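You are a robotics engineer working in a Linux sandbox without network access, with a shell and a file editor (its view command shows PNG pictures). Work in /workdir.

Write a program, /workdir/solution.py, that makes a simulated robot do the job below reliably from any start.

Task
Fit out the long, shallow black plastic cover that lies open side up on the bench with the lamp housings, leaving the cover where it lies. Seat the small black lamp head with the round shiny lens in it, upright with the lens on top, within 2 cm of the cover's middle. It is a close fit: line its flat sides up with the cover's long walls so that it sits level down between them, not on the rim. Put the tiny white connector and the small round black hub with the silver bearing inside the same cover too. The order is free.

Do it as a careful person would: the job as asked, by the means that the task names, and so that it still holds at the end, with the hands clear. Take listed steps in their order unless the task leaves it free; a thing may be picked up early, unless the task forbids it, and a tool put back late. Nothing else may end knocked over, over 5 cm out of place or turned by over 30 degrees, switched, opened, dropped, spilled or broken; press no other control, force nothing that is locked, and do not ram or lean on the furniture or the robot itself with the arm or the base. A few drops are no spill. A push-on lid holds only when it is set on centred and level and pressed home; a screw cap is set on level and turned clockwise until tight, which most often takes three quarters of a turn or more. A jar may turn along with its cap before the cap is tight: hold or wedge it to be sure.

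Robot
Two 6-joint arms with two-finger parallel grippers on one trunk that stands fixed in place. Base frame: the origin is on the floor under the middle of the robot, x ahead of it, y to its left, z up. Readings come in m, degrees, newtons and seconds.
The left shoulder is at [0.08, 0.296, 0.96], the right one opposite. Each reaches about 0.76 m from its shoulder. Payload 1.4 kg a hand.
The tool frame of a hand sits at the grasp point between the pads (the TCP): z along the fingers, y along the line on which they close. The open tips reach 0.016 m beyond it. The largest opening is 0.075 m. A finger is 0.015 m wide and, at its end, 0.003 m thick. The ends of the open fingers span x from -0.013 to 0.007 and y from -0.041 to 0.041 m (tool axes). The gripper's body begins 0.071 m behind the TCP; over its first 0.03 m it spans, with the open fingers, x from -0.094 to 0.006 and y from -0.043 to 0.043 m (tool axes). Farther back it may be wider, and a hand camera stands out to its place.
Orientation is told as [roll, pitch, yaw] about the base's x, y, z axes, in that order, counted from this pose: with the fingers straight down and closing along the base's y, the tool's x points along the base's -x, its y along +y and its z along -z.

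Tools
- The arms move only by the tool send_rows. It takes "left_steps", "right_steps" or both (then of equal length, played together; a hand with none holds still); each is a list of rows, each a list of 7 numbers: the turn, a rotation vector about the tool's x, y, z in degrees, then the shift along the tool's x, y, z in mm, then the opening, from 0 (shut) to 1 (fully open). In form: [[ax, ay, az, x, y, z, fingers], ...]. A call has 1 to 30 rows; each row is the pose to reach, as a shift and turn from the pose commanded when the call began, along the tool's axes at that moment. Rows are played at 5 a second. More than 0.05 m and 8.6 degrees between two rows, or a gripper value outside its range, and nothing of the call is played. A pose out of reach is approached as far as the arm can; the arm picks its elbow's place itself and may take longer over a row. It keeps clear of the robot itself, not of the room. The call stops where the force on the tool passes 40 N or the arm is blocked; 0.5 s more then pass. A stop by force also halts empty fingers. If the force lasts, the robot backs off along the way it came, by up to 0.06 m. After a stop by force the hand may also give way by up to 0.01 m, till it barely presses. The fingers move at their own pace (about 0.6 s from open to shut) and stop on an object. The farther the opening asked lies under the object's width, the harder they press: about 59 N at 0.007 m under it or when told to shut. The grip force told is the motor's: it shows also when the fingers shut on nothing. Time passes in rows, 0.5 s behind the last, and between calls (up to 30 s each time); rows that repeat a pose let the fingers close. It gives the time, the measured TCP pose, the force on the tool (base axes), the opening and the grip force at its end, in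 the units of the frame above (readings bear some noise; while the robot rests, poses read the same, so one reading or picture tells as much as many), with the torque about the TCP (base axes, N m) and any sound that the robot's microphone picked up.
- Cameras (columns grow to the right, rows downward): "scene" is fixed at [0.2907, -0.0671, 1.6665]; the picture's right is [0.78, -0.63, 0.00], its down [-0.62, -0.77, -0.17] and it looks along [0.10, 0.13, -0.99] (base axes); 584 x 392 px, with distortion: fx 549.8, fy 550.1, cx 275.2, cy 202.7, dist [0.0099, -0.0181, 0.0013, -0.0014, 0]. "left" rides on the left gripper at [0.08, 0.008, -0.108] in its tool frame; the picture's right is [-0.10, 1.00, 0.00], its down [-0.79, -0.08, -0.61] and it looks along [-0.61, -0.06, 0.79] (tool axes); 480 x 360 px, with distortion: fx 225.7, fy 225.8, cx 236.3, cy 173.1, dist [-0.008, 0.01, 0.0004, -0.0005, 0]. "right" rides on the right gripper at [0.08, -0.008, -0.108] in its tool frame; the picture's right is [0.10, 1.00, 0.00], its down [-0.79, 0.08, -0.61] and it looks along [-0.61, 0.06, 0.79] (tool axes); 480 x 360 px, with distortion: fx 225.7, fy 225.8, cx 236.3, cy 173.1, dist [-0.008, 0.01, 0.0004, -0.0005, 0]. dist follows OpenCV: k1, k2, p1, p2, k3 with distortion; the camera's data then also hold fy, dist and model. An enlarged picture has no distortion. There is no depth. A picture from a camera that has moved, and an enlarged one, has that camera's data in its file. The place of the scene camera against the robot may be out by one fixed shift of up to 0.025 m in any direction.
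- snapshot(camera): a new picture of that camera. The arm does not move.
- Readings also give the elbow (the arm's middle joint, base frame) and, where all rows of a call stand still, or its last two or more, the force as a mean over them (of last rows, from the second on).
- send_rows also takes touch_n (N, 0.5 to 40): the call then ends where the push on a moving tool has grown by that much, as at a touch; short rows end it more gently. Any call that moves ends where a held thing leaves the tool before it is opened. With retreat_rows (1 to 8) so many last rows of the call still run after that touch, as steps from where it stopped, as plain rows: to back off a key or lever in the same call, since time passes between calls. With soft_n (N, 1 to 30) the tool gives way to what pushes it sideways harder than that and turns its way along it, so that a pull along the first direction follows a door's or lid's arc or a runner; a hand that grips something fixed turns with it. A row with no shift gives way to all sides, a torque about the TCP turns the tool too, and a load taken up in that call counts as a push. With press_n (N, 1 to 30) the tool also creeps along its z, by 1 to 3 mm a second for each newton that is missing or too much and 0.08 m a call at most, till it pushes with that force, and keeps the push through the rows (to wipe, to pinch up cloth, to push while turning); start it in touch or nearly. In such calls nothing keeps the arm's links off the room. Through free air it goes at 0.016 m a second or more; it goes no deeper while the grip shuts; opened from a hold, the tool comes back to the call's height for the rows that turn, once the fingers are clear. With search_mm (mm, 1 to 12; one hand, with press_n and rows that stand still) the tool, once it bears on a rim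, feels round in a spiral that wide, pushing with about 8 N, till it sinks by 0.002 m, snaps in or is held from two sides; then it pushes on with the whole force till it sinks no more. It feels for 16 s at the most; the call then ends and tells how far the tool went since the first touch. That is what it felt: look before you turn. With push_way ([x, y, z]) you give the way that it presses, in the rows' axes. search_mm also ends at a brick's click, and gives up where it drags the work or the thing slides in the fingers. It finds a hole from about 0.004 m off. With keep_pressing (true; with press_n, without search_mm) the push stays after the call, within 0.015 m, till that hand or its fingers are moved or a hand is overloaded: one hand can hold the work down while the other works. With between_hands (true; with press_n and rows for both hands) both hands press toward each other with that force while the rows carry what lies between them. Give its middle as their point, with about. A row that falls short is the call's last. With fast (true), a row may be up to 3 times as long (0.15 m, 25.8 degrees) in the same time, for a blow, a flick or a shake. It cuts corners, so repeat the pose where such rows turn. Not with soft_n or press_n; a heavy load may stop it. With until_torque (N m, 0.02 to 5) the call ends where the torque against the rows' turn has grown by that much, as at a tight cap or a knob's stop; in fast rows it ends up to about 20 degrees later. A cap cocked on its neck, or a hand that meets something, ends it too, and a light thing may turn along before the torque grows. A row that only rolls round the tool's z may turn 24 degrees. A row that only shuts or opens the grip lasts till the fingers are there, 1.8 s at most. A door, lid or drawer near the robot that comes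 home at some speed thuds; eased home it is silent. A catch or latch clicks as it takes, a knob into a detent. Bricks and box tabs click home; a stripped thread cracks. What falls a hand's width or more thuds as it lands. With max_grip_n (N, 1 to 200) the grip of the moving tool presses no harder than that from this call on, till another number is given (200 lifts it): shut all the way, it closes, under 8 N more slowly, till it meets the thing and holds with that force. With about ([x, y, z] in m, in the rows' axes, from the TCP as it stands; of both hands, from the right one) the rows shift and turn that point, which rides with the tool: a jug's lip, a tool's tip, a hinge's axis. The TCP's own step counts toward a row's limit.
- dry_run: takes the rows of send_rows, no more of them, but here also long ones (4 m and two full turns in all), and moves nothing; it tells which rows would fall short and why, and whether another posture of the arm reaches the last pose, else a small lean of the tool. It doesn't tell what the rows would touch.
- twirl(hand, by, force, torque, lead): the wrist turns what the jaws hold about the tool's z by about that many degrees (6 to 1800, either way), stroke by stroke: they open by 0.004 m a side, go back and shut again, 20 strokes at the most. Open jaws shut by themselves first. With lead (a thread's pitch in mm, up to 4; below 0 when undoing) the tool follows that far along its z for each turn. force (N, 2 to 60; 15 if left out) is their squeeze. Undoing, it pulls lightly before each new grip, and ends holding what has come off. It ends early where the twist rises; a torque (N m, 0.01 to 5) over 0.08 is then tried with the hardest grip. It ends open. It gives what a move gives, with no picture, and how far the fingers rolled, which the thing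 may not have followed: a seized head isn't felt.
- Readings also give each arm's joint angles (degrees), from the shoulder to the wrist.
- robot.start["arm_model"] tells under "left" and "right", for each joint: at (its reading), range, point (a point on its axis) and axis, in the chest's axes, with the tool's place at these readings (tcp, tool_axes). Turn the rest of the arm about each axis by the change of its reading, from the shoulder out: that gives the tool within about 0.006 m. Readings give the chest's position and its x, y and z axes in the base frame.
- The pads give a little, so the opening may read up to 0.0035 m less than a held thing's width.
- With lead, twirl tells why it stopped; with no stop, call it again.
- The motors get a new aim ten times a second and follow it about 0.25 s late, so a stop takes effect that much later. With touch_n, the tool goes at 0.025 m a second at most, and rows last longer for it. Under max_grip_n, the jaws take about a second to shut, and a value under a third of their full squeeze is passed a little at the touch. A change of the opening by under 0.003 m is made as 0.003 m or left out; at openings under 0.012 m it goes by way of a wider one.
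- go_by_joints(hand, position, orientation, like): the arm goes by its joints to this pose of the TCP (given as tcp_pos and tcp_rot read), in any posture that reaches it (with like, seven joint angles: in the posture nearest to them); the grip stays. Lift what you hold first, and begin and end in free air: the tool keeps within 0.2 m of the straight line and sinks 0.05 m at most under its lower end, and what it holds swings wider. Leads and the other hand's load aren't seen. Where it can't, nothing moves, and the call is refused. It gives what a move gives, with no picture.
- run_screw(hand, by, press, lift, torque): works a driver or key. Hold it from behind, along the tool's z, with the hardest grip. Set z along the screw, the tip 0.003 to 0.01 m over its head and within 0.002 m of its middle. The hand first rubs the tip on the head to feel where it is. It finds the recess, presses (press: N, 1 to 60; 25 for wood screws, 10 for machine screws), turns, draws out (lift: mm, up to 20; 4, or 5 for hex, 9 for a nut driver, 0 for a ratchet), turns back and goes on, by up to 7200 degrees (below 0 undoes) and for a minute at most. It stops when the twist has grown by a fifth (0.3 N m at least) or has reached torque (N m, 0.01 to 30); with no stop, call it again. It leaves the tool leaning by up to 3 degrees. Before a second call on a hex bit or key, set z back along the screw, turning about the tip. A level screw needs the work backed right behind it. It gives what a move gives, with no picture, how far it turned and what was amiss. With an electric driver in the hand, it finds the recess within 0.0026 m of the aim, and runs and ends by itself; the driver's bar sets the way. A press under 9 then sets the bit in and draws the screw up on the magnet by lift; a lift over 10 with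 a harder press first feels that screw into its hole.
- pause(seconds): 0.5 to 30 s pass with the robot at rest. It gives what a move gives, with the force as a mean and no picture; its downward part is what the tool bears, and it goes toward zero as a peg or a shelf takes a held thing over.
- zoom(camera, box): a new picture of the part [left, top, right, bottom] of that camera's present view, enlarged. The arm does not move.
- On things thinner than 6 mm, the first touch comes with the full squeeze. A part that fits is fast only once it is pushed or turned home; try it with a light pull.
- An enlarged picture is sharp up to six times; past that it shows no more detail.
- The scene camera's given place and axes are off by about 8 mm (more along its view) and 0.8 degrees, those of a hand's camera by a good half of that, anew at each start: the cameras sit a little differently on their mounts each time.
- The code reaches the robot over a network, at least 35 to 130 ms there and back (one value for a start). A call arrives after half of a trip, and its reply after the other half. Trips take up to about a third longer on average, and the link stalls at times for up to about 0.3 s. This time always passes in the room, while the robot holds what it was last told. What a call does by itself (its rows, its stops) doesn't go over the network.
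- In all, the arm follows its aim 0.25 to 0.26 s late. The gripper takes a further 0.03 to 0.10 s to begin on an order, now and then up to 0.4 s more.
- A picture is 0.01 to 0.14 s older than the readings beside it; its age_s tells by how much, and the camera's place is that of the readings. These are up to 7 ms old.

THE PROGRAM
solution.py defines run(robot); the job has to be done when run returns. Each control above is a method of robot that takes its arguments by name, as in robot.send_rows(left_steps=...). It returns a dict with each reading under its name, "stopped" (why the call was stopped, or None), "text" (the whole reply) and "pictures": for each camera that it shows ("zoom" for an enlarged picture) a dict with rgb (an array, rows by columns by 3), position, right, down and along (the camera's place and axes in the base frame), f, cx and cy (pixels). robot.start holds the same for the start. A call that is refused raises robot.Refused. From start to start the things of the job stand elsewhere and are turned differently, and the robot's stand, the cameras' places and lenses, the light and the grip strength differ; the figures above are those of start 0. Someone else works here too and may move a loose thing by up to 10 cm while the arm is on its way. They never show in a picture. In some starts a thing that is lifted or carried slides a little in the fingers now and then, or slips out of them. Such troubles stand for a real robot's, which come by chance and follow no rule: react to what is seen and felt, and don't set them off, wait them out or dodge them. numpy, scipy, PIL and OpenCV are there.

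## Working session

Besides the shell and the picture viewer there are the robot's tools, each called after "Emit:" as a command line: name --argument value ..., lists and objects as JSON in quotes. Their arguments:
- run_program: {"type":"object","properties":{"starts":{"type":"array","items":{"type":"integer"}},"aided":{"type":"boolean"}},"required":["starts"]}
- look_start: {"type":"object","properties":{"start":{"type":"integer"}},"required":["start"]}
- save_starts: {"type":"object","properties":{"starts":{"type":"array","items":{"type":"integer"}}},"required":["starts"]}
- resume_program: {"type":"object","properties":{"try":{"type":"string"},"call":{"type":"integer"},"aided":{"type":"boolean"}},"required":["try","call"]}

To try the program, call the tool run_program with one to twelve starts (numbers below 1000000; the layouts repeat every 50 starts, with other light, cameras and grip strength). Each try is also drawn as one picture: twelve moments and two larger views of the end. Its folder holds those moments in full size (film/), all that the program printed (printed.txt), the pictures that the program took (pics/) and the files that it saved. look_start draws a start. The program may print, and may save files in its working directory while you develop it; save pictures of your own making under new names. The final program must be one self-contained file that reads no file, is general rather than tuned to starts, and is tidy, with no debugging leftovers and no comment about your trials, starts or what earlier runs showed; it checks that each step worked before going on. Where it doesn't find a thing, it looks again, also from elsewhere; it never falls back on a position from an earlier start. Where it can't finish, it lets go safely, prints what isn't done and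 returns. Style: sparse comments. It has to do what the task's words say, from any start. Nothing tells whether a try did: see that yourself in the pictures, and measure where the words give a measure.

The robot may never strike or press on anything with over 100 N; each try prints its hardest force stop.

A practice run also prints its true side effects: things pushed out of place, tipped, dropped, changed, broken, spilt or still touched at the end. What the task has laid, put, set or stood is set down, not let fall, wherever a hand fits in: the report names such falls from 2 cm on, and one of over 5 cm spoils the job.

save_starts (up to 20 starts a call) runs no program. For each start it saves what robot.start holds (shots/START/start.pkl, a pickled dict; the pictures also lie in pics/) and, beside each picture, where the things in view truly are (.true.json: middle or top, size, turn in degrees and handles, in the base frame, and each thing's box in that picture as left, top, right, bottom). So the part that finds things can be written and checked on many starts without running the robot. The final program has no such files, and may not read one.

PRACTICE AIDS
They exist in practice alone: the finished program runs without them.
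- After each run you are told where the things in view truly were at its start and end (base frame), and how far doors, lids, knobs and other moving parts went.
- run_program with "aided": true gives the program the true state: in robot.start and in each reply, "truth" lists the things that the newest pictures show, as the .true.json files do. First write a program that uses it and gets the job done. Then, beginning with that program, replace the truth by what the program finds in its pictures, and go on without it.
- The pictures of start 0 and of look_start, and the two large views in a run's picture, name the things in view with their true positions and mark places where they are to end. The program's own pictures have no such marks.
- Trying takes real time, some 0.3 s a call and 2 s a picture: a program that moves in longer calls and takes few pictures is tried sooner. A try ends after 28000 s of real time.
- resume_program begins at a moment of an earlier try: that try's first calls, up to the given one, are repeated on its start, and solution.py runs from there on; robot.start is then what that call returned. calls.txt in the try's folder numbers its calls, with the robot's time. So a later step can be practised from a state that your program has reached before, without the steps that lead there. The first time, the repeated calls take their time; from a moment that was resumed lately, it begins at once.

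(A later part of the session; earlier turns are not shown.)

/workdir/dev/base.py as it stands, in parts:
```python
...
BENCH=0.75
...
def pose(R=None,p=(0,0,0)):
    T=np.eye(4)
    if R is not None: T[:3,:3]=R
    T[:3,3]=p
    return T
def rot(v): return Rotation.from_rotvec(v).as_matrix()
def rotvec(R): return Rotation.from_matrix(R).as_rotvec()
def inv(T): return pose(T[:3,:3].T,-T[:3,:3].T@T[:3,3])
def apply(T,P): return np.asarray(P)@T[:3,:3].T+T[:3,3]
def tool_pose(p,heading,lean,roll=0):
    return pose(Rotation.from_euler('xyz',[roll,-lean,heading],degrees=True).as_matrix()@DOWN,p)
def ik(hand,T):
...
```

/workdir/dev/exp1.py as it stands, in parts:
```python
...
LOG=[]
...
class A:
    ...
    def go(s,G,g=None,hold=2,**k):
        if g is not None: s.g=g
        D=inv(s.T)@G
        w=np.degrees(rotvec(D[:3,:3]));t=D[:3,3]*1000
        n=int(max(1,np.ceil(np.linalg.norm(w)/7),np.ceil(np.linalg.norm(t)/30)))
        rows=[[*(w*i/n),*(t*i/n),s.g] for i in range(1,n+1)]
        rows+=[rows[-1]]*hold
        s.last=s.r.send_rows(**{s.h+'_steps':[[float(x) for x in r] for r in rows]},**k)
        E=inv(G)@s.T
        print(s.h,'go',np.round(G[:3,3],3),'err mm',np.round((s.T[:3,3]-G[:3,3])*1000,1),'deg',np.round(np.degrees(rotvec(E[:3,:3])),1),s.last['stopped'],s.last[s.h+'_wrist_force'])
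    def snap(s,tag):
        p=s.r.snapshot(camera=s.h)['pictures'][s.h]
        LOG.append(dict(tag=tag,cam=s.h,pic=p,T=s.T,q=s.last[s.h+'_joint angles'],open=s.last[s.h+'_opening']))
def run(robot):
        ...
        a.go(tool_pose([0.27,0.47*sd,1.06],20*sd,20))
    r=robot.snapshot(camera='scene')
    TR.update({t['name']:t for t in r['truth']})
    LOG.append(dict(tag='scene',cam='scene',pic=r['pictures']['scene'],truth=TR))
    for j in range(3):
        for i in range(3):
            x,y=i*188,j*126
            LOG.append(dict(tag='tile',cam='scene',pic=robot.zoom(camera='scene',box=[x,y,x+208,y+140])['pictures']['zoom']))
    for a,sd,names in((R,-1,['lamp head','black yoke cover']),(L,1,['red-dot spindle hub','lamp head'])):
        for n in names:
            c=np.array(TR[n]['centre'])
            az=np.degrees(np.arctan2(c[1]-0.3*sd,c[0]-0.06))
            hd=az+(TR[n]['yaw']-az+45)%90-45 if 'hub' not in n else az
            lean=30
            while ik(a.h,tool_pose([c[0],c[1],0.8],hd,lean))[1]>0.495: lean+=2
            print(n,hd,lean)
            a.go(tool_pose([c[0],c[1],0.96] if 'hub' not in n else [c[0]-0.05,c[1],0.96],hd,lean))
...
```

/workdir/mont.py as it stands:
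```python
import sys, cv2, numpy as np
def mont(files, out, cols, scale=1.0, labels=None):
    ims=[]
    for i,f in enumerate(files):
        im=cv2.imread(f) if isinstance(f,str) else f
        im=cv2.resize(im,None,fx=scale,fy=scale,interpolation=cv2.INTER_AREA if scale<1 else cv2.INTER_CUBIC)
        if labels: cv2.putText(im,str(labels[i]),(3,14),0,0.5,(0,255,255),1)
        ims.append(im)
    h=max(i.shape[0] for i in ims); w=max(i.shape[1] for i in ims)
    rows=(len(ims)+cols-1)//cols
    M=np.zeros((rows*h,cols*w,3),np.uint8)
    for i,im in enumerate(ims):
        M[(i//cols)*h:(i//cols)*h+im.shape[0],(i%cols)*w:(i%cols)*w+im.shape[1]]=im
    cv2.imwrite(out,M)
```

Emit:
run_program --starts '[0,3,5]' --aided true

```text
start 0: the program ran to its end; ended at 117 s after 119 calls; force stops 0; side effects: none; picture: runs/005_start0/film.png
truly, at the start (base frame, m): lamp head middle [0.399, 0.064, 0.778], turned -99.0 degrees; black yoke cover middle [0.616, 0.008, 0.761], turned 133.0 degrees; dropped connector middle [0.316, 0.04, 0.753], turned 118.0 degrees; red-dot spindle hub middle [0.489, 0.156, 0.761], turned 139.0 degrees; insulating tape middle [0.382, 0.184, 0.759], turned 45.0 degrees; red-dot hub bearing middle [0.489, 0.156, 0.775], slid to 0.0 (shut 0.0, open 0.007); black lamp housing middle [0.713, 0.167, 0.845], turned 31.0 degrees; black lamp housing middle [0.63, 0.564, 0.845], turned 55.0 degrees
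truly, at the end (base frame, m): lamp head middle [0.399, 0.064, 0.778], turned -99.0 degrees; black yoke cover middle [0.616, 0.008, 0.761], turned 133.0 degrees; dropped connector middle [0.316, 0.04, 0.753], turned 118.0 degrees; red-dot spindle hub middle [0.489, 0.156, 0.761], turned 139.0 degrees; insulating tape middle [0.382, 0.184, 0.759], turned 45.0 degrees
truly, parts that move: red-dot hub bearing slides from 0 (shut) to 7 (open) mm: 0 at the start, 0 to 0 on the way, 0 at the end
 -0.1]
left go [0.489 0.156 0.86 ] err mm [ 1.9 -0.6  1. ] deg [ 0.1 -0.2 -0. ] None [0.2, -0.6, 1.2]
left go [0.489 0.156 0.86 ] err mm [-0.2 -0.2 -1.5] deg [0.1 0.1 0. ] None [0.7, 0.1, 1.7]
left go [0.489 0.156 0.84 ] err mm [ 1.6 -0.9  3.9] deg [ 0.1 -0.2 -0. ] None [0.4, -0.1, 1.7]
left go [0.489 0.156 0.84 ] err mm [-0.5  0.   0. ] deg [ 0.1 -0.2 -0. ] None [0.4, -0.3, 1.7]
left go [0.489 0.156 0.82 ] err mm [-1.4 -0.4 -1.7] deg [-0.   0.4  0.1] None [-0.1, 0.5, 1.9]
left go [0.489 0.156 0.82 ] err mm [ 0.  -0.2 -1.3] deg [-0.  0. -0.] None [0.9, 0.3, 0.7]
left go [0.489 0.156 0.81 ] err mm [0.2 0.3 1.2] deg [-0.  -0.2 -0. ] None [-0.4, -0.4, 2.8]
left go [0.489 0.156 0.81 ] err mm [-0.5  0.3 -0.2] deg [-0.2 -0.   0. ] None [-1.3, 1.2, 1.4]
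left go [0.489 0.156 0.84 ] err mm [ -4.2   1.8 -13.1] deg [-0.2  1.5 -0. ] None [-1.3, 0.3, -1.5]
left go [0.489 0.156 0.84 ] err mm [0.1 0.5 0.3] deg [0.1 0.1 0. ] None [0.8, -1.1, -1.0]
left go [0.489 0.156 0.89 ] err mm [-0.1  0.3 -1.2] deg [ 0.1 -0.2  0.1] None [-0.5, 0.4, -1.3]
left go [0.489 0.156 0.89 ] err mm [ 0.3 -0.4  0.8] deg [ 0.1 -0.2  0.2] None [-1.5, -0.5, -1.5]
left go [0.439 0.156 0.96 ] err mm [3.2 0.6 4.2] deg [ 0.3 -0.8 -0.2] None [4.6, -0.5, 1.2]
lamp head -9.000000000000007 30
left go [0.399 0.064 0.96 ] err mm [-4.5 -0.5  3.9] deg [ 0.1 -0.  -0.2] None [-2.6, 2.4, -0.7]
left go [0.399 0.064 0.92 ] err mm [ 1.7 -2.7  2.9] deg [ 0.  -0.2 -0.1] None [0.3, -0.2, 1.2]
left go [0.399 0.064 0.92 ] err mm [-0.8  0.4 -3.3] deg [-0.3  0.3  0. ] None [1.3, -2.1, 0.4]
left go [0.399 0.064 0.88 ] err mm [-0.9  0.3  4.1] deg [-0.1 -0.3 -0.1] None [-0.4, 0.1, 1.5]
left go [0.399 0.064 0.88 ] err mm [ 0.6 -0.6 -0.3] deg [-0.1 -0.2 -0.1] None [0.1, -0.1, 1.1]
left go [0.399 0.064 0.85 ] err mm [ 1.5  1.1 -1.5] deg [-0.1  0.1  0.3] None [0.2, -0.9, 0.6]
left go [0.399 0.064 0.85 ] err mm [ 0.6  1.3 -2. ] deg [-0.1  0.2  0.3] None [0.6, -0.4, 0.2]
left go [0.399 0.064 0.83 ] err mm [ 1.7 -0.5  5.2] deg [ 0.2 -0.1 -0.2] None [-0.3, -0.7, 1.6]
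left go [0.399 0.064 0.83 ] err mm [-0.3  0.2 -1.2] deg [ 0.2  0.  -0. ] None [-0.1, -0.4, 1.5]
left go [0.399 0.064 0.88 ] err mm [ -3.2   2.8 -14.1] deg [-0.7  0.9  0.2] None [1.4, 0.6, -2.3]
left go [0.399 0.064 0.88 ] err mm [ 0.  -0.6  0.6] deg [-0.3  0.2  0. ] None [0.2, 0.5, -2.5]
left go [0.349 0.064 0.96 ] err mm [ 0.6 -0.8  1.4] deg [0.4 0.1 0.2] None [0.4, 0.6, -1.9]
left go [0.27 0.47 1.06] err mm [-4.2  0.5  1.6] deg [ 0.5 -0.8 -0.6] None [-1.6, -2.6, -2.9]

start 3: the program ran to its end; ended at 114 s after 119 calls; force stops 0; side effects: none; picture: runs/005_start3/film.png
truly, at the start (base frame, m): lamp head middle [0.354, 0.021, 0.778], turned -138.0 degrees; black yoke cover middle [0.518, -0.105, 0.761], turned -105.0 degrees; dropped connector middle [0.366, -0.102, 0.752], turned 163.0 degrees; red-dot spindle hub middle [0.468, 0.168, 0.761], turned 171.0 degrees; insulating tape middle [0.347, 0.148, 0.759], turned 45.0 degrees; red-dot hub bearing middle [0.468, 0.168, 0.775], slid to 0.0 (shut 0.0, open 0.007); black lamp housing middle [0.678, 0.131, 0.845], turned 31.0 degrees
truly, at the end (base frame, m): lamp head middle [0.354, 0.021, 0.778], turned -138.0 degrees; black yoke cover middle [0.518, -0.105, 0.761], turned -105.0 degrees; dropped connector middle [0.366, -0.102, 0.752], turned 163.0 degrees; red-dot spindle hub middle [0.468, 0.168, 0.761], turned 171.0 degrees; insulating tape middle [0.347, 0.148, 0.759], turned 45.0 degrees
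truly, parts that move: red-dot hub bearing slides from 0 (shut) to 7 (open) mm: 0 at the start, 0 to 0 on the way, 0 at the end
.4, 2.4]
left go [0.468 0.168 0.86 ] err mm [ 0.  -0.9 -1.2] deg [ 0.1  0.1 -0.3] None [0.6, -0.2, 1.2]
left go [0.468 0.168 0.86 ] err mm [ 0.6 -0.5 -1.3] deg [ 0.1 -0.  -0.3] None [0.9, -0.7, 0.6]
left go [0.468 0.168 0.84 ] err mm [0.5 0.5 3.2] deg [ 0.1 -0.1  0.1] None [0.4, -0.3, 1.2]
left go [0.468 0.168 0.84 ] err mm [ 0.3  0.4 -0.2] deg [-0.  -0.2  0.1] None [0.9, -0.8, 1.6]
left go [0.468 0.168 0.82 ] err mm [ 0.9 -0.3 -0.4] deg [ 0.   0.2 -0.1] None [0.1, -0.3, 1.4]
left go [0.468 0.168 0.82 ] err mm [-0.1 -0.1 -1.6] deg [-0.   0.3 -0. ] None [0.6, -0.8, 1.7]
left go [0.468 0.168 0.81 ] err mm [ 1.5 -0.2  2.4] deg [-0.1 -0.3 -0.1] None [-0.4, 0.1, 2.2]
left go [0.468 0.168 0.81 ] err mm [-0.9  0.3 -1.9] deg [-0.1 -0.1 -0.1] None [1.2, -0.2, 1.6]
left go [0.468 0.168 0.84 ] err mm [ -5.3   1.5 -10.9] deg [-0.   1.2  0.2] None [-0.2, -0.1, -1.8]
left go [0.468 0.168 0.84 ] err mm [-1.   0.9 -0.5] deg [-0.1  0.1  0.1] None [1.1, 0.0, -3.0]
left go [0.468 0.168 0.89 ] err mm [ 0.7  0.4 -0.9] deg [-0.1 -0.   0.1] None [-0.5, 1.3, -2.6]
left go [0.468 0.168 0.89 ] err mm [ 0.7 -0.3  0.5] deg [-0.  -0.2  0.1] None [2.2, -0.3, -2.1]
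left go [0.418 0.168 0.96 ] err mm [-0.6 -1.4  4.9] deg [ 0.2 -0.8 -0.2] None [0.8, 0.1, 0.7]
lamp head -48.0 30
left go [0.354 0.021 0.96 ] err mm [-0.5 -0.3  3.2] deg [-0.6 -0.1 -0.2] None [-2.1, 2.4, -1.0]
left go [0.354 0.021 0.92 ] err mm [ 1.4 -2.2  4.6] deg [ 0.2 -0.1  0.2] None [-1.2, -0.3, 1.9]
left go [0.354 0.021 0.92 ] err mm [ 1.   0.3 -1.4] deg [0.2 0.  0.2] None [0.9, -0.1, 0.7]
left go [0.354 0.021 0.88 ] err mm [0.4 1.4 1.7] deg [-0.1 -0.1 -0.1] None [0.5, -0.3, 2.3]
left go [0.354 0.021 0.88 ] err mm [ 0.6  1.2 -2.4] deg [ 0.1  0.3 -0.2] None [-0.6, 1.4, 1.3]
left go [0.354 0.021 0.85 ] err mm [-0.7  0.3 -0.3] deg [ 0.2 -0.1  0.1] None [0.4, -0.1, 1.6]
left go [0.354 0.021 0.85 ] err mm [-0.6  0.4 -0.4] deg [ 0.1 -0.   0. ] None [-0.2, 0.0, 2.1]
left go [0.354 0.021 0.83 ] err mm [ 0.4 -1.2  0.9] deg [ 0.2 -0.2  0.1] None [-0.2, 0.7, 1.9]
left go [0.354 0.021 0.83 ] err mm [ 0.2 -0.2 -0.3] deg [ 0.1 -0.1  0. ] None [0.9, -0.3, 1.7]
left go [0.354 0.021 0.88 ] err mm [-2.5  3.2 -9.7] deg [-0.1  1.3  0. ] None [-0.7, 1.2, -1.5]
left go [0.354 0.021 0.88 ] err mm [ 0.2  1.  -1.8] deg [-0.2  0.4  0. ] None [-0.2, -0.6, -2.1]
left go [0.304 0.021 0.96 ] err mm [-0.5 -4.  -0.2] deg [ 0.  -0.5  0.2] None [0.2, -0.1, -2.0]
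left go [0.27 0.47 1.06] err mm [-1.5  2.2  0.4] deg [ 0.4 -0.4 -0.3] None [-1.2, -2.0, -3.8]

start 5: the program ran to its end; ended at 112 s after 119 calls; force stops 0; side effects: none; picture: runs/005_start5/film.png
truly, at the start (base frame, m): lamp head middle [0.439, 0.012, 0.778], turned 149.0 degrees; black yoke cover middle [0.582, -0.084, 0.761], turned 62.0 degrees; dropped connector middle [0.364, -0.018, 0.753], turned -56.0 degrees; red-dot spindle hub middle [0.586, 0.175, 0.761], turned 155.0 degrees; insulating tape middle [0.417, 0.148, 0.759], turned 45.0 degrees; red-dot hub bearing middle [0.586, 0.175, 0.775], slid to 0.0 (shut 0.0, open 0.007)
truly, at the end (base frame, m): lamp head middle [0.439, 0.012, 0.778], turned 149.0 degrees; black yoke cover middle [0.582, -0.084, 0.761], turned 62.0 degrees; dropped connector middle [0.364, -0.018, 0.753], turned -56.0 degrees; red-dot spindle hub middle [0.586, 0.175, 0.761], turned 155.0 degrees
truly, parts that move: red-dot hub bearing slides from 0 (shut) to 7 (open) mm: 0 at the start, 0 to 0 on the way, 0 at the end
, 0.2]
left go [0.586 0.175 0.86 ] err mm [ 2.4 -0.1  5.1] deg [-0.  -0.4  0.1] None [0.4, 0.0, 1.6]
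left go [0.586 0.175 0.86 ] err mm [-0.2  0.4 -1.8] deg [0.2 0.  0. ] None [0.2, -0.7, 1.1]
left go [0.586 0.175 0.84 ] err mm [ 0.2 -0.5  1. ] deg [ 0.2 -0.  -0.2] None [-0.9, 0.2, 2.1]
left go [0.586 0.175 0.84 ] err mm [-0.9 -0.6 -1.9] deg [ 0.1  0.1 -0.1] None [0.8, -0.6, 2.3]
left go [0.586 0.175 0.82 ] err mm [ 0.8 -0.3  2.3] deg [ 0.1 -0.2 -0.2] None [0.2, -0.2, 2.2]
left go [0.586 0.175 0.82 ] err mm [ 0.  -0.5  0.5] deg [-0.1 -0.  -0.1] None [-0.2, -0.4, 1.3]
left go [0.586 0.175 0.81 ] err mm [-1.   0.9 -0.7] deg [-0.1  0.3  0.3] None [-0.2, -0.4, 1.0]
left go [0.586 0.175 0.81 ] err mm [-0.3  0.4 -2.3] deg [-0.  -0.   0.3] None [-0.3, -0.4, 0.3]
left go [0.586 0.175 0.84 ] err mm [ -4.4   1.1 -16.7] deg [-0.1  1.5  0. ] None [0.9, -0.7, -2.0]
left go [0.586 0.175 0.84 ] err mm [0.9 0.5 1.7] deg [0. 0. 0.] None [2.5, -0.7, -1.2]
left go [0.586 0.175 0.89 ] err mm [ 1.2  0.4 -0.5] deg [ 0.  -0.2  0. ] None [-0.2, 0.5, -2.0]
left go [0.586 0.175 0.89 ] err mm [ 1.  -0.2  1.8] deg [ 0.  -0.5  0. ] None [4.8, -1.7, 0.3]
left go [0.536 0.175 0.96 ] err mm [ 0.5 -0.7  3.9] deg [ 0.1 -0.3 -0.1] None [3.2, -0.4, -0.3]
lamp head -30.999999999999993 30
left go [0.439 0.012 0.96 ] err mm [-2.3  0.8  3. ] deg [-0.2  0.1  0.1] None [-2.6, 3.0, -1.8]
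left go [0.439 0.012 0.92 ] err mm [ 1.3 -1.1  6.9] deg [-0.1 -0.7 -0.1] None [1.0, -0.2, 1.4]
left go [0.439 0.012 0.92 ] err mm [ 0.5  0.1 -0.2] deg [ 0.1 -0.2 -0.2] None [-1.1, 0.4, 2.0]
left go [0.439 0.012 0.88 ] err mm [-1.  -0.4  0.5] deg [-0.   0.2 -0.1] None [0.2, -0.6, 1.0]
left go [0.439 0.012 0.88 ] err mm [-0.4  0.4 -1.8] deg [-0.   0.4 -0.1] None [-2.0, 0.7, 0.9]
left go [0.439 0.012 0.85 ] err mm [ 0.8 -1.1  0.2] deg [ 0.1 -0.2  0.2] None [-0.3, -0.7, 0.9]
left go [0.439 0.012 0.85 ] err mm [-0.4  0.3 -1.9] deg [0.1 0.  0.2] None [0.4, -0.2, 0.6]
left go [0.439 0.012 0.83 ] err mm [0.8 0.  2.8] deg [ 0.  -0.1  0. ] None [-0.6, 0.1, 2.1]
left go [0.439 0.012 0.83 ] err mm [0.4 0.1 0.4] deg [ 0.  -0.3  0. ] None [-0.4, 0.0, 1.6]
left go [0.439 0.012 0.88 ] err mm [ -2.5   1.4 -14.2] deg [-0.1  1.1  0.2] None [-0.1, -0.6, -2.5]
left go [0.439 0.012 0.88 ] err mm [-0.2  0.1 -1. ] deg [0.  0.5 0. ] None [-0.3, -0.6, -2.2]
left go [0.389 0.012 0.96 ] err mm [1.6 1.5 1.7] deg [-0.   0.1 -0.1] None [0.8, 0.7, -1.8]
left go [0.27 0.47 1.06] err mm [-3.3 -1.5  0.5] deg [ 0.4 -1.  -0.4] None [-0.7, -2.1, -2.3]
```

```bash
cd /workdir; grep -A32 "cover" runs/005_start5/printed.txt | cut -c1-100| tail -32 | head -28; python -c "
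from mont import *
import pickle
ims=[];lab=[]
for s in [0,3,5]:
    L=pickle.load(open(f'runs/005_start{s}/log.pkl','rb'))
    c=[l for l in L if 'cover' in l['tag']]
    for l in [[l for l in L if l['tag']=='scene'][0],c[1],c[3],c[5]]:
        ims.append((255*(l['pic']['rgb'][:,:,::-1]/255.)**0.6).astype(np.uint8)[:360,:480].copy());lab.append((s,l['T'][2,3] if 'T' in l else ''))
mont(ims,'v/m1.png',4,1.0,lab)
"
```

```text
right go [ 0.582 -0.084  0.96 ] err mm [-24.8  16.5  16.7] deg [ 1.9 -1.9 -0.1] None [-4.9, -2.0, -0
right go [ 0.582 -0.084  0.92 ] err mm [-5.8 -1.7 -3.8] deg [-0.5  0.5  0.3] None [1.8, 1.6, 1.0]
right go [ 0.582 -0.084  0.92 ] err mm [-5.8 -1.7 -3.9] deg [-0.5  0.5  0.3] None [0.6, 0.9, 1.5]
right go [ 0.582 -0.084  0.88 ] err mm [ -2.6  -0.6 -18.2] deg [-1.4  1.6  0.5] None [13.6, 5.6, 0.9
right go [ 0.582 -0.084  0.88 ] err mm [-0.2  0.1  6. ] deg [ 0.2 -0.4 -0.4] None [-0.5, 0.2, -0.8]
right go [ 0.582 -0.084  0.85 ] err mm [1.4 0.8 4.6] deg [ 0.3 -0.5 -0.1] None [2.3, 1.6, -0.4]
right go [ 0.582 -0.084  0.85 ] err mm [0.2 0.2 3.3] deg [ 0.1 -0.2 -0.1] None [-1.9, -1.0, -1.8]
right go [ 0.582 -0.084  0.83 ] err mm [1.3 0.8 3.6] deg [ 0.4 -0.5 -0.2] None [0.0, 0.1, 0.0]
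right go [ 0.582 -0.084  0.83 ] err mm [0.7 0.2 3.1] deg [ 0.2 -0.3  0. ] None [-3.9, -0.4, 0.2]
right go [ 0.582 -0.084  0.81 ] err mm [0.4 0.3 2.9] deg [ 0.1 -0.1  0.1] None [0.1, 0.6, 1.0]
right go [ 0.582 -0.084  0.81 ] err mm [-1.3 -0.6 -2. ] deg [-0.1  0.1  0.2] None [-1.4, 0.3, 0.8]
right go [ 0.582 -0.084  0.8  ] err mm [-2.3 -1.3 -2.3] deg [-0.4  0.6 -0.1] None [-5.8, -2.2, 0.2]
right go [ 0.582 -0.084  0.8  ] err mm [ 2.8  0.6 -1.8] deg [ 0.3 -0.4 -0.2] None [1.2, 0.2, 0.5]
right go [ 0.582 -0.084  0.83 ] err mm [ -4.5  -2.2 -14.4] deg [-1.   1.2  0.5] None [0.7, 0.6, -2.8
right go [ 0.582 -0.084  0.83 ] err mm [1.2 0.1 2.1] deg [-0.1 -0.  -0.1] None [2.0, 1.0, -1.9]
right go [ 0.582 -0.084  0.88 ] err mm [2.3 0.7 5.6] deg [ 0.5 -0.8 -0.4] None [-1.9, -0.8, -1.5]
right go [ 0.582 -0.084  0.88 ] err mm [0.9 0.4 3.5] deg [ 0.4 -0.4  0. ] None [2.2, 0.6, 0.1]
right go [ 0.582 -0.081  0.88 ] err mm [-0.4 -1.6  4.1] deg [ 0.2 -0.3  0. ] None [1.6, 0.6, 0.5]
right go [ 0.582 -0.078  0.88 ] err mm [-0.2 -0.8  0.5] deg [-0.2  0.1  0.2] None [-5.1, -2.8, -0.1]
right go [ 0.582 -0.081  0.88 ] err mm [-0.2  1.4 -1.9] deg [-0.2  0.2  0.3] None [0.4, 0.5, 1.1]
right go [ 0.582 -0.084  0.88 ] err mm [-1.5  1.3 -7.7] deg [-0.4  0.7 -0.1] None [7.0, 1.6, 0.6]
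right go [ 0.582 -0.087  0.88 ] err mm [-1.7 -0.2 -4.9] deg [-0.3  0.7  0.2] None [8.1, 3.6, 0.5]
right go [ 0.582 -0.084  0.88 ] err mm [-0.4 -1.6 -0.8] deg [ 0.  -0.  -0.1] None [-1.0, 0.1, -2.0]
right go [ 0.585 -0.084  0.88 ] err mm [ 5.1  1.2 20.3] deg [ 1.6 -1.9 -1. ] None [-7.3, -2.1, -0.5]
right go [ 0.582 -0.084  0.88 ] err mm [-1.7 -0.7 -4.9] deg [-0.9  0.7  0.3] None [2.7, 0.8, 0.6]
right go [ 0.532 -0.084  0.96 ] err mm [ 2.6  0.5 -9. ] deg [-0.6  0.2  0.4] None [6.4, 2.3, 1.9]
right go [ 0.27 -0.47  1.06] err mm [-5.6  2.4  3.1] deg [-0.1 -0.5  0.1] None [-1.8, 2.5, -3.4]
red-dot spindle hub -13.367951538342057 30
```

View /workdir/v/m1.png

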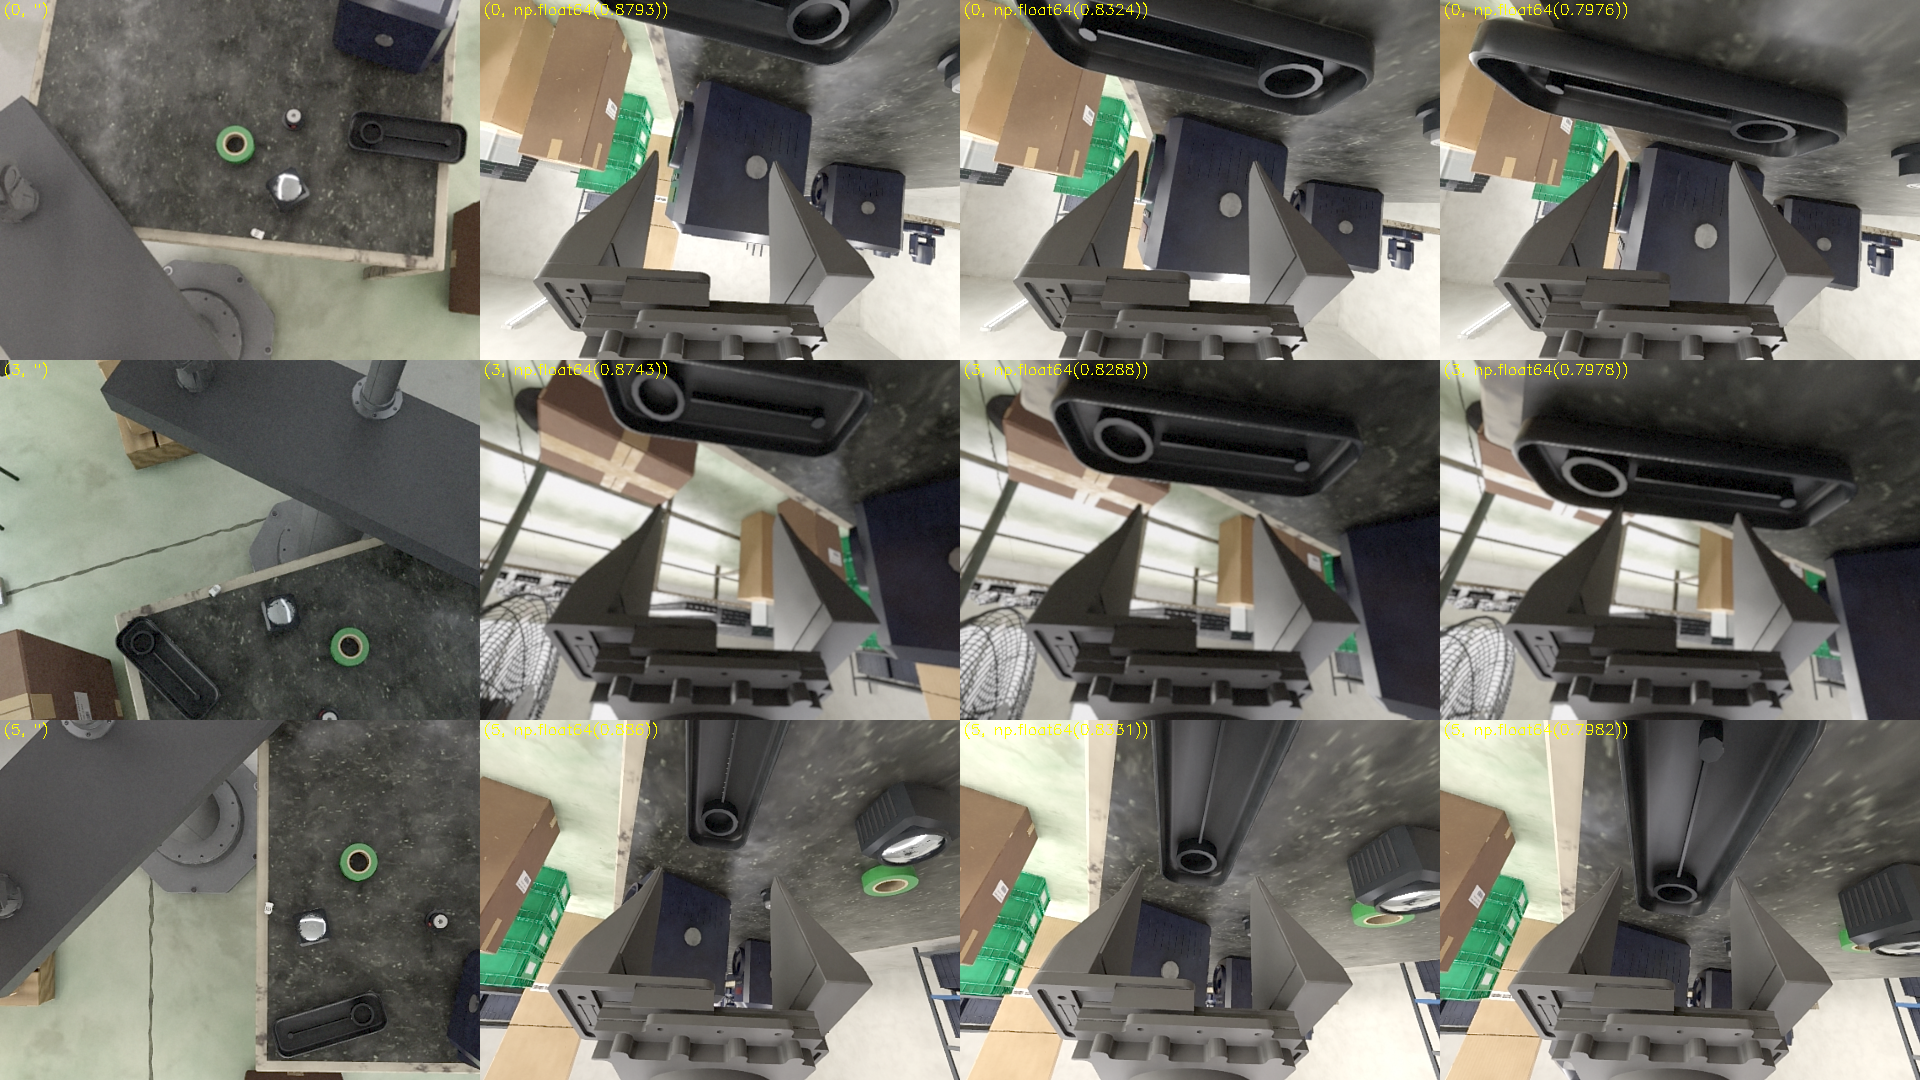

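```bash
cd /workdir/dev; cat > reg0.py <<'E'
from base import *
from scipy.optimize import least_squares
import pickle,time
class View:
    def __init__(s,pic):
        s.rgb=pic['rgb'];s.f=pic['f'];s.fy=pic.get('fy',pic['f']);s.c=np.array([pic['cx'],pic['cy']]);s.dist=np.array(pic.get('dist',np.zeros(5)),float)
        R=np.stack([pic['right'],pic['down'],pic['along']],1);U,_,V=np.linalg.svd(R)
        s.T=pose(U@V,pic['position'])
        if s.dist.any():
            K=np.array([[s.f,0,s.c[0]],[0,s.fy,s.c[1]],[0,0,1]]);K2=K.copy();K2[1,1]=s.f
            m=cv2.initUndistortRectifyMap(K,s.dist,None,K2,s.rgb.shape[1::-1],cv2.CV_32FC1)
            s.rgb=cv2.remap(s.rgb,*m,cv2.INTER_CUBIC,borderMode=cv2.BORDER_REPLICATE)
        s.K=np.array([[s.f,0,s.c[0]],[0,s.f,s.c[1]],[0,0,1]])
        s.g=np.log(s.rgb.astype(np.float32).mean(2)+8)
    def project(s,P,T=None):
        Q=apply(inv(s.T if T is None else T),P);return Q[...,:2]/Q[...,2:]*s.f+s.c
    def H(s,z=BENCH,T=None):
        Ti=inv(s.T if T is None else T)
        return s.K@np.stack([Ti[:3,0],Ti[:3,1],Ti[:3,2]*z+Ti[:3,3]],1)
RES=0.0008;X0=(0.1,-0.45);SZ=(1100,1400)
G=np.array([[RES,0,X0[0]],[0,RES,X0[1]],[0,0,1]])
def blur(a,s): return cv2.GaussianBlur(a,(0,0),s)
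def mosaic(views):
    acc=np.zeros(SZ[::-1],np.float32);w=acc.copy()
    for v in views:
        g=blur(v.g,0.7)-blur(v.g,12)
        m=np.zeros_like(g);m[2:-2,2:-2]=1;m=cv2.distanceTransform(m.astype(np.uint8),cv2.DIST_L2,3)
        M=v.H()@G
        m=cv2.warpPerspective(m,M,SZ,flags=cv2.INTER_LINEAR|cv2.WARP_INVERSE_MAP)
        acc+=m*cv2.warpPerspective(g,M,SZ,flags=cv2.INTER_LINEAR|cv2.WARP_INVERSE_MAP);w+=m
    return acc/np.maximum(w,1e-3),(w>0)
def bp(g,m=None):
    return blur(g,1.0)-blur(g,5)
def render(tex,ok,v,T):
    h,w=v.g.shape;S=np.array([[3,0,1],[0,3,1],[0,0,1.]])
    M=np.linalg.inv(S@v.H(T=T)@G)
    big=cv2.warpPerspective(tex,M,(w*3,h*3),flags=cv2.INTER_LINEAR|cv2.WARP_INVERSE_MAP)
    im=cv2.resize(big,(w,h),interpolation=cv2.INTER_AREA)
    u,vv=np.meshgrid(np.arange(w),np.arange(h))
    d=np.stack([(u-v.c[0])/v.f,(vv-v.c[1])/v.f,np.ones_like(u)],-1)@T[:3,:3].T
    P=T[:3,3]+d*((BENCH-T[2,3])/np.minimum(d[...,2:],-1e-3))
    m=cv2.warpPerspective(ok.astype(np.uint8),np.linalg.inv(v.H(T=T)@G),(w,h),flags=cv2.INTER_NEAREST|cv2.WARP_INVERSE_MAP)
    m=(m>0)&(d[...,2]/np.linalg.norm(d,axis=-1)<-0.2)
    return im,m,P
def perturb(T,x): return pose(rot(x[:3])@T[:3,:3],T[:3,3]+x[3:])
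def register(tex,ok,v,T,radii=(45,14,5,3),dbg=None):
    img=bp(v.g);h,w=img.shape;r=14;T0=T
    for R in radii:
        im,m,P=render(tex,ok,v,T);im=bp(im)
        m=cv2.erode(m.astype(np.uint8),np.ones((2*r+1,2*r+1),np.uint8),borderValue=0)
        pad=cv2.copyMakeBorder(img,R,R,R,R,cv2.BORDER_CONSTANT,value=0)
        X=[];U=[];sc=[]
        for y in range(r,h-r,10):
            for x in range(r,w-r,10):
                if not m[y,x]: continue
                c=cv2.matchTemplate(pad[y-r:y+r+1+2*R,x-r:x+r+1+2*R],im[y-r:y+r+1,x-r:x+r+1],cv2.TM_CCOEFF_NORMED)
                _,s,_,(i,j)=cv2.minMaxLoc(c)
                if s<0.5 or min(i,j)==0 or max(i,j)==2*R: continue
                dx=0.5*(c[j,i-1]-c[j,i+1])/(c[j,i-1]-2*s+c[j,i+1]-1e-9);dy=0.5*(c[j-1,i]-c[j+1,i])/(c[j-1,i]-2*s+c[j+1,i]-1e-9)
                X.append(P[y,x]);U.append((x+i-R+dx,y+j-R+dy));sc.append(s)
        X=np.array(X);U=np.array(U)
        if len(X)<8: return None,0,0
        tol=max(1.0,R/10)
        Hm,inl=cv2.findHomography(X[:,:2]*1000,U,cv2.RANSAC,tol*1.5,maxIters=3000)
        if Hm is None: return None,0,0
        inl=inl.ravel()>0
        sol=least_squares(lambda x:np.r_[((v.project(X[inl],perturb(T,x))-U[inl])/tol).ravel(),x[:3]/0.1,x[3:]/0.02],np.zeros(6),loss='soft_l1',x_scale=[1,1,1,.1,.1,.1])
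        T=perturb(T,sol.x)
    return T,inl.sum(),np.sqrt(np.mean(sol.fun[:-6]**2))
def masked(ok,TR):
    ok=ok.astype(np.uint8)
    for n,t in TR.items():
        if 'size' not in t: continue
        c=t['centre'];s=np.array(t['size'][:2])+0.016
        b=cv2.boxPoints((((c[0]-X0[0])/RES,(c[1]-X0[1])/RES),tuple(s/RES),t['yaw']))
        cv2.fillConvexPoly(ok,b.astype(np.int32),0)
    return ok>0
if __name__=='__main__':
    import sys
    np.set_printoptions(suppress=True,linewidth=150)
    for s in sys.argv[1:]:
        L=pickle.load(open(f'../runs/005_start{s}/log.pkl','rb'))
        tex,ok=mosaic([View(l['pic']) for l in L if l['tag']=='tile']);ok=masked(ok,L[0]['truth'])
        cv2.imwrite('../v/tex.png',np.clip(128+tex*200*ok,0,255).astype(np.uint8))
        out=[]
        for l in L:
            if l['cam']=='scene': continue
            v=View(l['pic']);t0=time.time()
            T,n,e=register(tex,ok,v,v.T)
            if T is None: print(l['tag'],'fail');continue
            tool=T@inv(v.T)@l['T']
            out.append((l['cam'],l['q'],l['T'],tool,n))
            print(l['cam'][0],l['tag'][:6],'%.3f'%l['T'][2,3],n,'%.2f'%e,'dpos',np.round((tool[:3,3]-l['T'][:3,3])*1000,1),'drot',np.round(np.degrees(rotvec(tool[:3,:3]@l['T'][:3,:3].T)),1))
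        pickle.dump(out,open(f'reg{s}.pkl','wb'))
E
time python reg0.py 5 3
```

```text
r lamp h 0.918 320 0.20 dpos [ -4.6 -21.3  -6.5] drot [-5.  -1.8  0.6]
r lamp h 0.879 331 0.23 dpos [ -4.2 -21.1  -5.9] drot [-4.9 -1.7  0.7]
r lamp h 0.848 346 0.31 dpos [ -4.5 -20.2  -6. ] drot [-4.9 -1.6  0.8]
r lamp h 0.830 328 0.25 dpos [ -5.  -20.3  -5.8] drot [-4.9 -1.7  0.8]
r lamp h 0.879 334 0.24 dpos [ -4.4 -21.4  -6.7] drot [-4.9 -1.6  0.7]
r black  0.916 205 0.29 dpos [-14.2 -18.3  -7.7] drot [-4.8 -0.6  1.1]
r black  0.886 215 0.24 dpos [-10.3 -16.9  -6.3] drot [-4.9 -0.5  1. ]
r black  0.853 218 0.24 dpos [ -9.2 -17.1  -5.8] drot [-4.8 -0.4  1.1]
r black  0.833 224 0.36 dpos [ -9.3 -16.6  -4.8] drot [-4.8 -0.6  1.2]
r black  0.808 231 0.34 dpos [ -8.6 -17.   -4.7] drot [-4.7 -0.4  1.1]
r black  0.798 217 0.29 dpos [ -8.6 -17.1  -5.3] drot [-4.7 -0.4  1.1]
r black  0.832 234 0.27 dpos [ -9.2 -17.5  -6.1] drot [-4.7 -0.4  1.1]
r black  0.883 221 0.30 dpos [ -9.8 -18.2  -6.1] drot [-4.8 -0.5  0.9]
r wiggle 0.884 217 0.30 dpos [ -9.3 -19.3  -5.7] drot [-4.8 -0.6  0.8]
r wiggle 0.880 220 0.29 dpos [ -9.3 -20.1  -5.7] drot [-4.8 -0.6  0.8]
r wiggle 0.878 215 0.28 dpos [ -9.3 -19.8  -5.9] drot [-4.8 -0.5  0.8]
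r wiggle 0.872 232 0.27 dpos [-10.  -17.6  -6. ] drot [-4.8 -0.5  1.1]
r wiggle 0.875 222 0.25 dpos [-10.4 -17.1  -6.3] drot [-4.8 -0.4  1.2]
r wiggle 0.879 220 0.28 dpos [-10.  -17.2  -6.5] drot [-4.9 -0.5  1.1]
r wiggle 0.900 207 0.28 dpos [-10.4 -17.2  -5.9] drot [-4.8 -0.6  0.9]
r wiggle 0.875 223 0.25 dpos [ -9.9 -18.   -5.5] drot [-4.8 -0.5  1.1]
l red-do 0.930 145 0.27 dpos [-14.4 -17.1   7.6] drot [-0.1 -1.7 -0.2]
l red-do 0.889 217 0.29 dpos [-13.1 -17.    8.3] drot [ 0.1 -1.3 -0.2]
l red-do 0.858 267 0.27 dpos [-13.5 -17.1   8.7] drot [ 0.  -1.5 -0.2]
l red-do 0.838 319 0.28 dpos [-13.2 -16.5   8.8] drot [ 0.  -1.5 -0.1]
l red-do 0.821 355 0.27 dpos [-13.2 -16.4   9. ] drot [-0.  -1.5 -0.1]
l red-do 0.808 394 0.29 dpos [-13.6 -16.9   9. ] drot [ 0.  -1.6 -0.1]
l red-do 0.842 314 0.29 dpos [-13.8 -17.3   8. ] drot [ 0.1 -1.4 -0.2]
l red-do 0.892 203 0.30 dpos [-13.2 -16.    7.6] drot [ 0.1 -1.3 -0.1]
l lamp h 0.920 132 0.30 dpos [-14.9 -12.7   8.4] drot [-0.8 -1.6 -0.3]
l lamp h 0.878 163 0.28 dpos [-14.6 -13.9   8.4] drot [-0.5 -1.5 -0.2]
l lamp h 0.848 192 0.26 dpos [-14.6 -13.7   8.6] drot [-0.5 -1.5 -0.2]
l lamp h 0.830 198 0.25 dpos [-14.4 -13.9   8.8] drot [-0.4 -1.5 -0.2]
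l lamp h 0.879 161 0.26 dpos [-14.5 -13.6   7.8] drot [-0.4 -1.5 -0.1]
r lamp h 0.921 205 0.20 dpos [ 6.9 -8.5 -5.2] drot [-1.8 -0.4  0.8]
r lamp h 0.878 251 0.15 dpos [ 7.4 -8.6 -4.7] drot [-1.8 -0.4  0.8]
r lamp h 0.848 306 0.21 dpos [ 7.6 -8.6 -4.5] drot [-1.8 -0.3  0.9]
r lamp h 0.830 335 0.26 dpos [ 7.6 -8.7 -4. ] drot [-1.8 -0.4  0.9]
r lamp h 0.877 253 0.14 dpos [ 7.1 -8.7 -5.3] drot [-1.8 -0.3  0.9]
r black  0.919 16 0.34 dpos [-3.3 -3.7 -2.9] drot [-1.  -0.4  1.3]
r black  0.874 32 0.15 dpos [ 1.1 -2.9 -1.1] drot [-1.4  0.9  1.3]
r black  0.848 31 0.28 dpos [ 1.2 -4.1 -1.2] drot [-1.1  1.1  1.5]
r black  0.829 35 0.28 dpos [ 0.5 -1.6 -0.7] drot [-2.   0.2  1.1]
r black  0.809 59 0.33 dpos [ 0.7 -2.  -1.6] drot [-1.5  0.4  1.1]
r black  0.798 92 0.38 dpos [ 1.1 -2.4 -0.9] drot [-1.7  0.4  1. ]
r black  0.831 26 0.22 dpos [ 1.4 -2.7 -4.5] drot [-1.2  0.1  1. ]
r black  0.883 33 0.18 dpos [ 2.1 -2.4 -0.1] drot [-1.9  1.4  1.1]
r wiggle 0.883 31 0.24 dpos [-0.2 -4.1 -2. ] drot [-1.5  0.4  0.8]
r wiggle 0.885 37 0.26 dpos [ 0.2 -4.6 -1.3] drot [-1.5  0.5  0.8]
r wiggle 0.882 32 0.13 dpos [-1.1 -2.5 -1.8] drot [-1.6  0.1  0.8]
r wiggle 0.881 34 0.25 dpos [-0.6 -1.4 -1.8] drot [-1.6  0.3  1.2]
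r wiggle 0.873 31 0.64 dpos [ 1.6 -4.7 -4. ] drot [-0.5  0.6  1.9]
r wiggle 0.874 31 0.19 dpos [ 0.2 -3.7 -1.6] drot [-1.6  0.7  0.8]
r wiggle 0.882 31 0.48 dpos [-0.4 -0.2  0.3] drot [-2.8  0.9  0.3]
r wiggle 0.881 30 0.22 dpos [ 0.  -3.9 -3.2] drot [-1.5  0.1  0.9]
l red-do 0.932 91 0.12 dpos [ 5.  -2.  -4.9] drot [-1.5  0.1  3.8]
l red-do 0.889 141 0.15 dpos [ 5.4 -2.1 -4.6] drot [-1.5 -0.   3.7]
l red-do 0.859 172 0.27 dpos [ 5.6 -1.5 -4.5] drot [-1.6 -0.   3.8]
l red-do 0.840 193 0.35 dpos [ 5.6 -2.  -4.5] drot [-1.6 -0.1  3.8]
l red-do 0.818 225 0.29 dpos [ 6.1 -1.4 -4.2] drot [-1.6 -0.   3.9]
l red-do 0.808 263 0.34 dpos [ 6.1 -1.5 -4. ] drot [-1.5  0.   3.9]
l red-do 0.840 195 0.34 dpos [ 5.6 -1.9 -5.1] drot [-1.7  0.   3.7]
l red-do 0.890 142 0.15 dpos [ 4.9 -1.  -4.9] drot [-1.5  0.1  3.9]
l lamp h 0.919 102 0.17 dpos [ 5.1 -1.4 -5.7] drot [-1.   0.8  3.7]
l lamp h 0.878 155 0.18 dpos [ 5.3 -1.3 -5.4] drot [-1.1  0.8  3.6]
l lamp h 0.850 187 0.18 dpos [ 6.5 -0.5 -5.1] drot [-1.2  0.8  3.8]
l lamp h 0.830 229 0.22 dpos [ 6.4 -0.8 -5.1] drot [-1.1  0.8  3.8]
l lamp h 0.878 151 0.18 dpos [ 6.4 -0.  -6.1] drot [-1.1  0.8  3.8]
real	0m42.504s
user	0m45.425s
sys	0m1.412s
```

```bash
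cd /workdir; python - <<'E'
s=open('dev/exp1.py').read()
s=s.replace("        print(s.h,'go'","        if s.last['stopped']: print(s.h,'go'")
i=s.index("    for a,sd,names in")
s=s[:i]+'''    def proj(p,X):
        d=np.array(X)-p['position']
        return np.array([p['cx']+p['f']*(d@p['right'])/(d@p['along']),p['cy']+p['f']*(d@p['down'])/(d@p['along'])]),d@p['along']
    def zoom(cam,p,X,rad,tag,T=None):
        (u,v),d=proj(p,X);h=rad*p['f']/d;H,W=p['rgb'].shape[:2]
        b=[int(max(0,u-h*1.33)),int(max(0,v-h)),int(min(W,u+h*1.33)),int(min(H,v+h))]
        try: LOG.append(dict(tag='zoom '+tag,cam=cam,pic=robot.zoom(camera=cam,box=b)['pictures']['zoom'],T=T))
        except Exception as e: print(e,b)
    RAD={'lamp head':0.055,'black yoke cover':0.11,'red-dot spindle hub':0.04,'dropped connector':0.03}
    for n in RAD: zoom('scene',LOG[0]['pic'],TR[n]['centre'],RAD[n],n)
    for a,sd,names in((R,-1,['lamp head','black yoke cover','dropped connector']),(L,1,['red-dot spindle hub'])):
        for n in names:
            c=np.array(TR[n]['centre'])
            az=np.degrees(np.arctan2(c[1]-0.3*sd,c[0]-0.06))
            for hd,lean,back in ((az,0,0.10),(az-50,10,0.08),(az+50,10,0.08),(az,35,0.07)):
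                if 'cover' in n: back+=0.04
                G=tool_pose(c,hd,lean);cam=apply(G,[0.08,0,-0.108]);d=(cam-c)/np.linalg.norm(cam-c)
                G[:3,3]+=d*back;G[2,3]=max(G[2,3],0.83)
                if ik(a.h,G)[1]>0.5: continue
                U=G.copy();U[2,3]=max(0.9,U[2,3]);a.go(U);a.go(G);a.go(G);a.snap(n)
                zoom(a.h,LOG[-1]['pic'],c,RAD[n]+0.005,n,a.T)
                a.go(U)
        a.go(tool_pose([0.27,0.47*sd,1.06],20*sd,20))
        for g in (1.0,0.5,0.0,1.0):
            a.go(a.T,g=g,hold=6);a.snap('fingers')
            LOG.append(dict(tag='zoom fingers',cam=a.h,open=a.last[a.h+'_opening'],T=a.T,pic=robot.zoom(camera=a.h,box=[140,110,340,260])['pictures']['zoom']))
    R.go(tool_pose([0.40,-0.05,0.95],0,0))
    for hd,lean,p in ((-70,45,[0.36,0.18,1.0]),(-100,45,[0.42,0.2,0.98])):
        L.go(tool_pose(p,hd,lean))
        for h2 in (0,90):
            R.go(tool_pose([0.40,-0.05,0.95],h2,0));L.snap('other');LOG[-1]['other']=R.T
            LOG.append(dict(tag='zoom other',cam='left',other=R.T,pic=robot.zoom(camera='left',box=[90,80,390,305])['pictures']['zoom']))
    pickle.dump(LOG,open('log.pkl','wb'))
'''
open('dev/exp2.py','w').write(s)
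E
cat dev/base.py dev/exp2.py > solution.py
```

```text
(no output)
```

Emit:
run_program --starts '[8,11]' --aided true

```text
start 8: the program ran to its end; ended at 176 s after 155 calls; force stops 0; side effects: none; picture: runs/006_start8/film.png
truly, at the start (base frame, m): lamp head middle [0.344, -0.009, 0.778], turned -144.0 degrees; black yoke cover middle [0.527, -0.082, 0.761], turned 25.0 degrees; dropped connector middle [0.4, -0.048, 0.753], turned -13.0 degrees; red-dot spindle hub middle [0.446, 0.105, 0.761], turned 25.0 degrees; insulating tape middle [0.347, 0.148, 0.759], turned 45.0 degrees; red-dot hub bearing middle [0.446, 0.105, 0.775], slid to 0.0 (shut 0.0, open 0.007); black lamp housing middle [0.678, 0.131, 0.845], turned 31.0 degrees
truly, at the end (base frame, m): lamp head middle [0.344, -0.009, 0.778], turned -144.0 degrees; black yoke cover middle [0.527, -0.082, 0.761], turned 25.0 degrees; dropped connector middle [0.4, -0.048, 0.753], turned -13.0 degrees; red-dot spindle hub middle [0.446, 0.105, 0.761], turned 25.0 degrees; red-dot hub bearing middle [0.446, 0.105, 0.775], slid to 0.0 (shut 0.0, open 0.007); insulating tape middle [0.347, 0.148, 0.759], turned 45.0 degrees; black lamp housing middle [0.678, 0.131, 0.845], turned 31.0 degrees; black lamp housing middle [0.595, 0.529, 0.845], turned 55.0 degrees; black lamp housing middle [0.82, 0.273, 0.845], turned 36.0 degrees
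truly, parts that move: red-dot hub bearing slides from 0 (shut) to 7 (open) mm: 0 at the start, 0 to 0 on the way, 0 at the end

start 11: the program ran to its end; ended at 169 s after 149 calls; force stops 0; side effects: none; picture: runs/006_start11/film.png
truly, at the start (base frame, m): lamp head middle [0.431, 0.083, 0.778], turned 56.0 degrees; black yoke cover middle [0.513, -0.084, 0.761], turned 136.0 degrees; dropped connector middle [0.347, -0.09, 0.75], turned 26.0 degrees; red-dot spindle hub middle [0.503, 0.056, 0.761], turned 37.0 degrees; red-dot hub bearing middle [0.503, 0.056, 0.775], slid to 0.0 (shut 0.0, open 0.007); black lamp housing middle [0.595, 0.529, 0.845], turned 55.0 degrees; insulating tape middle [0.347, 0.148, 0.759], turned 45.0 degrees
truly, at the end (base frame, m): lamp head middle [0.431, 0.083, 0.778], turned 56.0 degrees; black yoke cover middle [0.513, -0.084, 0.761], turned 136.0 degrees; dropped connector middle [0.347, -0.09, 0.75], turned 26.0 degrees; red-dot spindle hub middle [0.503, 0.056, 0.761], turned 37.0 degrees; red-dot hub bearing middle [0.503, 0.056, 0.775], slid to 0.0 (shut 0.0, open 0.007); insulating tape middle [0.347, 0.148, 0.759], turned 45.0 degrees; black lamp housing middle [0.678, 0.131, 0.845], turned 31.0 degrees; black lamp housing middle [0.595, 0.529, 0.845], turned 55.0 degrees; black lamp housing middle [0.82, 0.273, 0.845], turned 36.0 degrees
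truly, parts that move: red-dot hub bearing slides from 0 (shut) to 7 (open) mm: 0 at the start, 0 to 0 on the way, 0 at the end
```

```bash
cd /workdir; cat runs/006_start*/printed.txt | head; python -c "
from mont import *
import pickle
L=pickle.load(open(f'runs/006_start8/log.pkl','rb'))
print([(i,l['tag'][5:12]) for i,l in enumerate(L) if l['tag'].startswith('zoom')])
Z=[l for l in L if l['tag'].startswith('zoom') and l['cam']!='scene' and 'fing' not in l['tag'] and 'other' not in l['tag']]
mont([(255*(l['pic']['rgb'][:,:,::-1]/255.)**0.6).astype(np.uint8) for l in Z],'v/m1.png',4,1.0)
"
```

```text
[(10, 'lamp he'), (11, 'black y'), (12, 'red-dot'), (13, 'dropped'), (15, 'lamp he'), (17, 'lamp he'), (19, 'lamp he'), (21, 'lamp he'), (23, 'black y'), (25, 'black y'), (27, 'black y'), (29, 'black y'), (31, 'dropped'), (33, 'dropped'), (35, 'dropped'), (37, 'dropped'), (39, 'fingers'), (41, 'fingers'), (43, 'fingers'), (45, 'fingers'), (47, 'red-dot'), (49, 'red-dot'), (51, 'red-dot'), (53, 'red-dot'), (55, 'fingers'), (57, 'fingers'), (59, 'fingers'), (61, 'fingers'), (63, 'other'), (65, 'other'), (67, 'other'), (69, 'other')]
```

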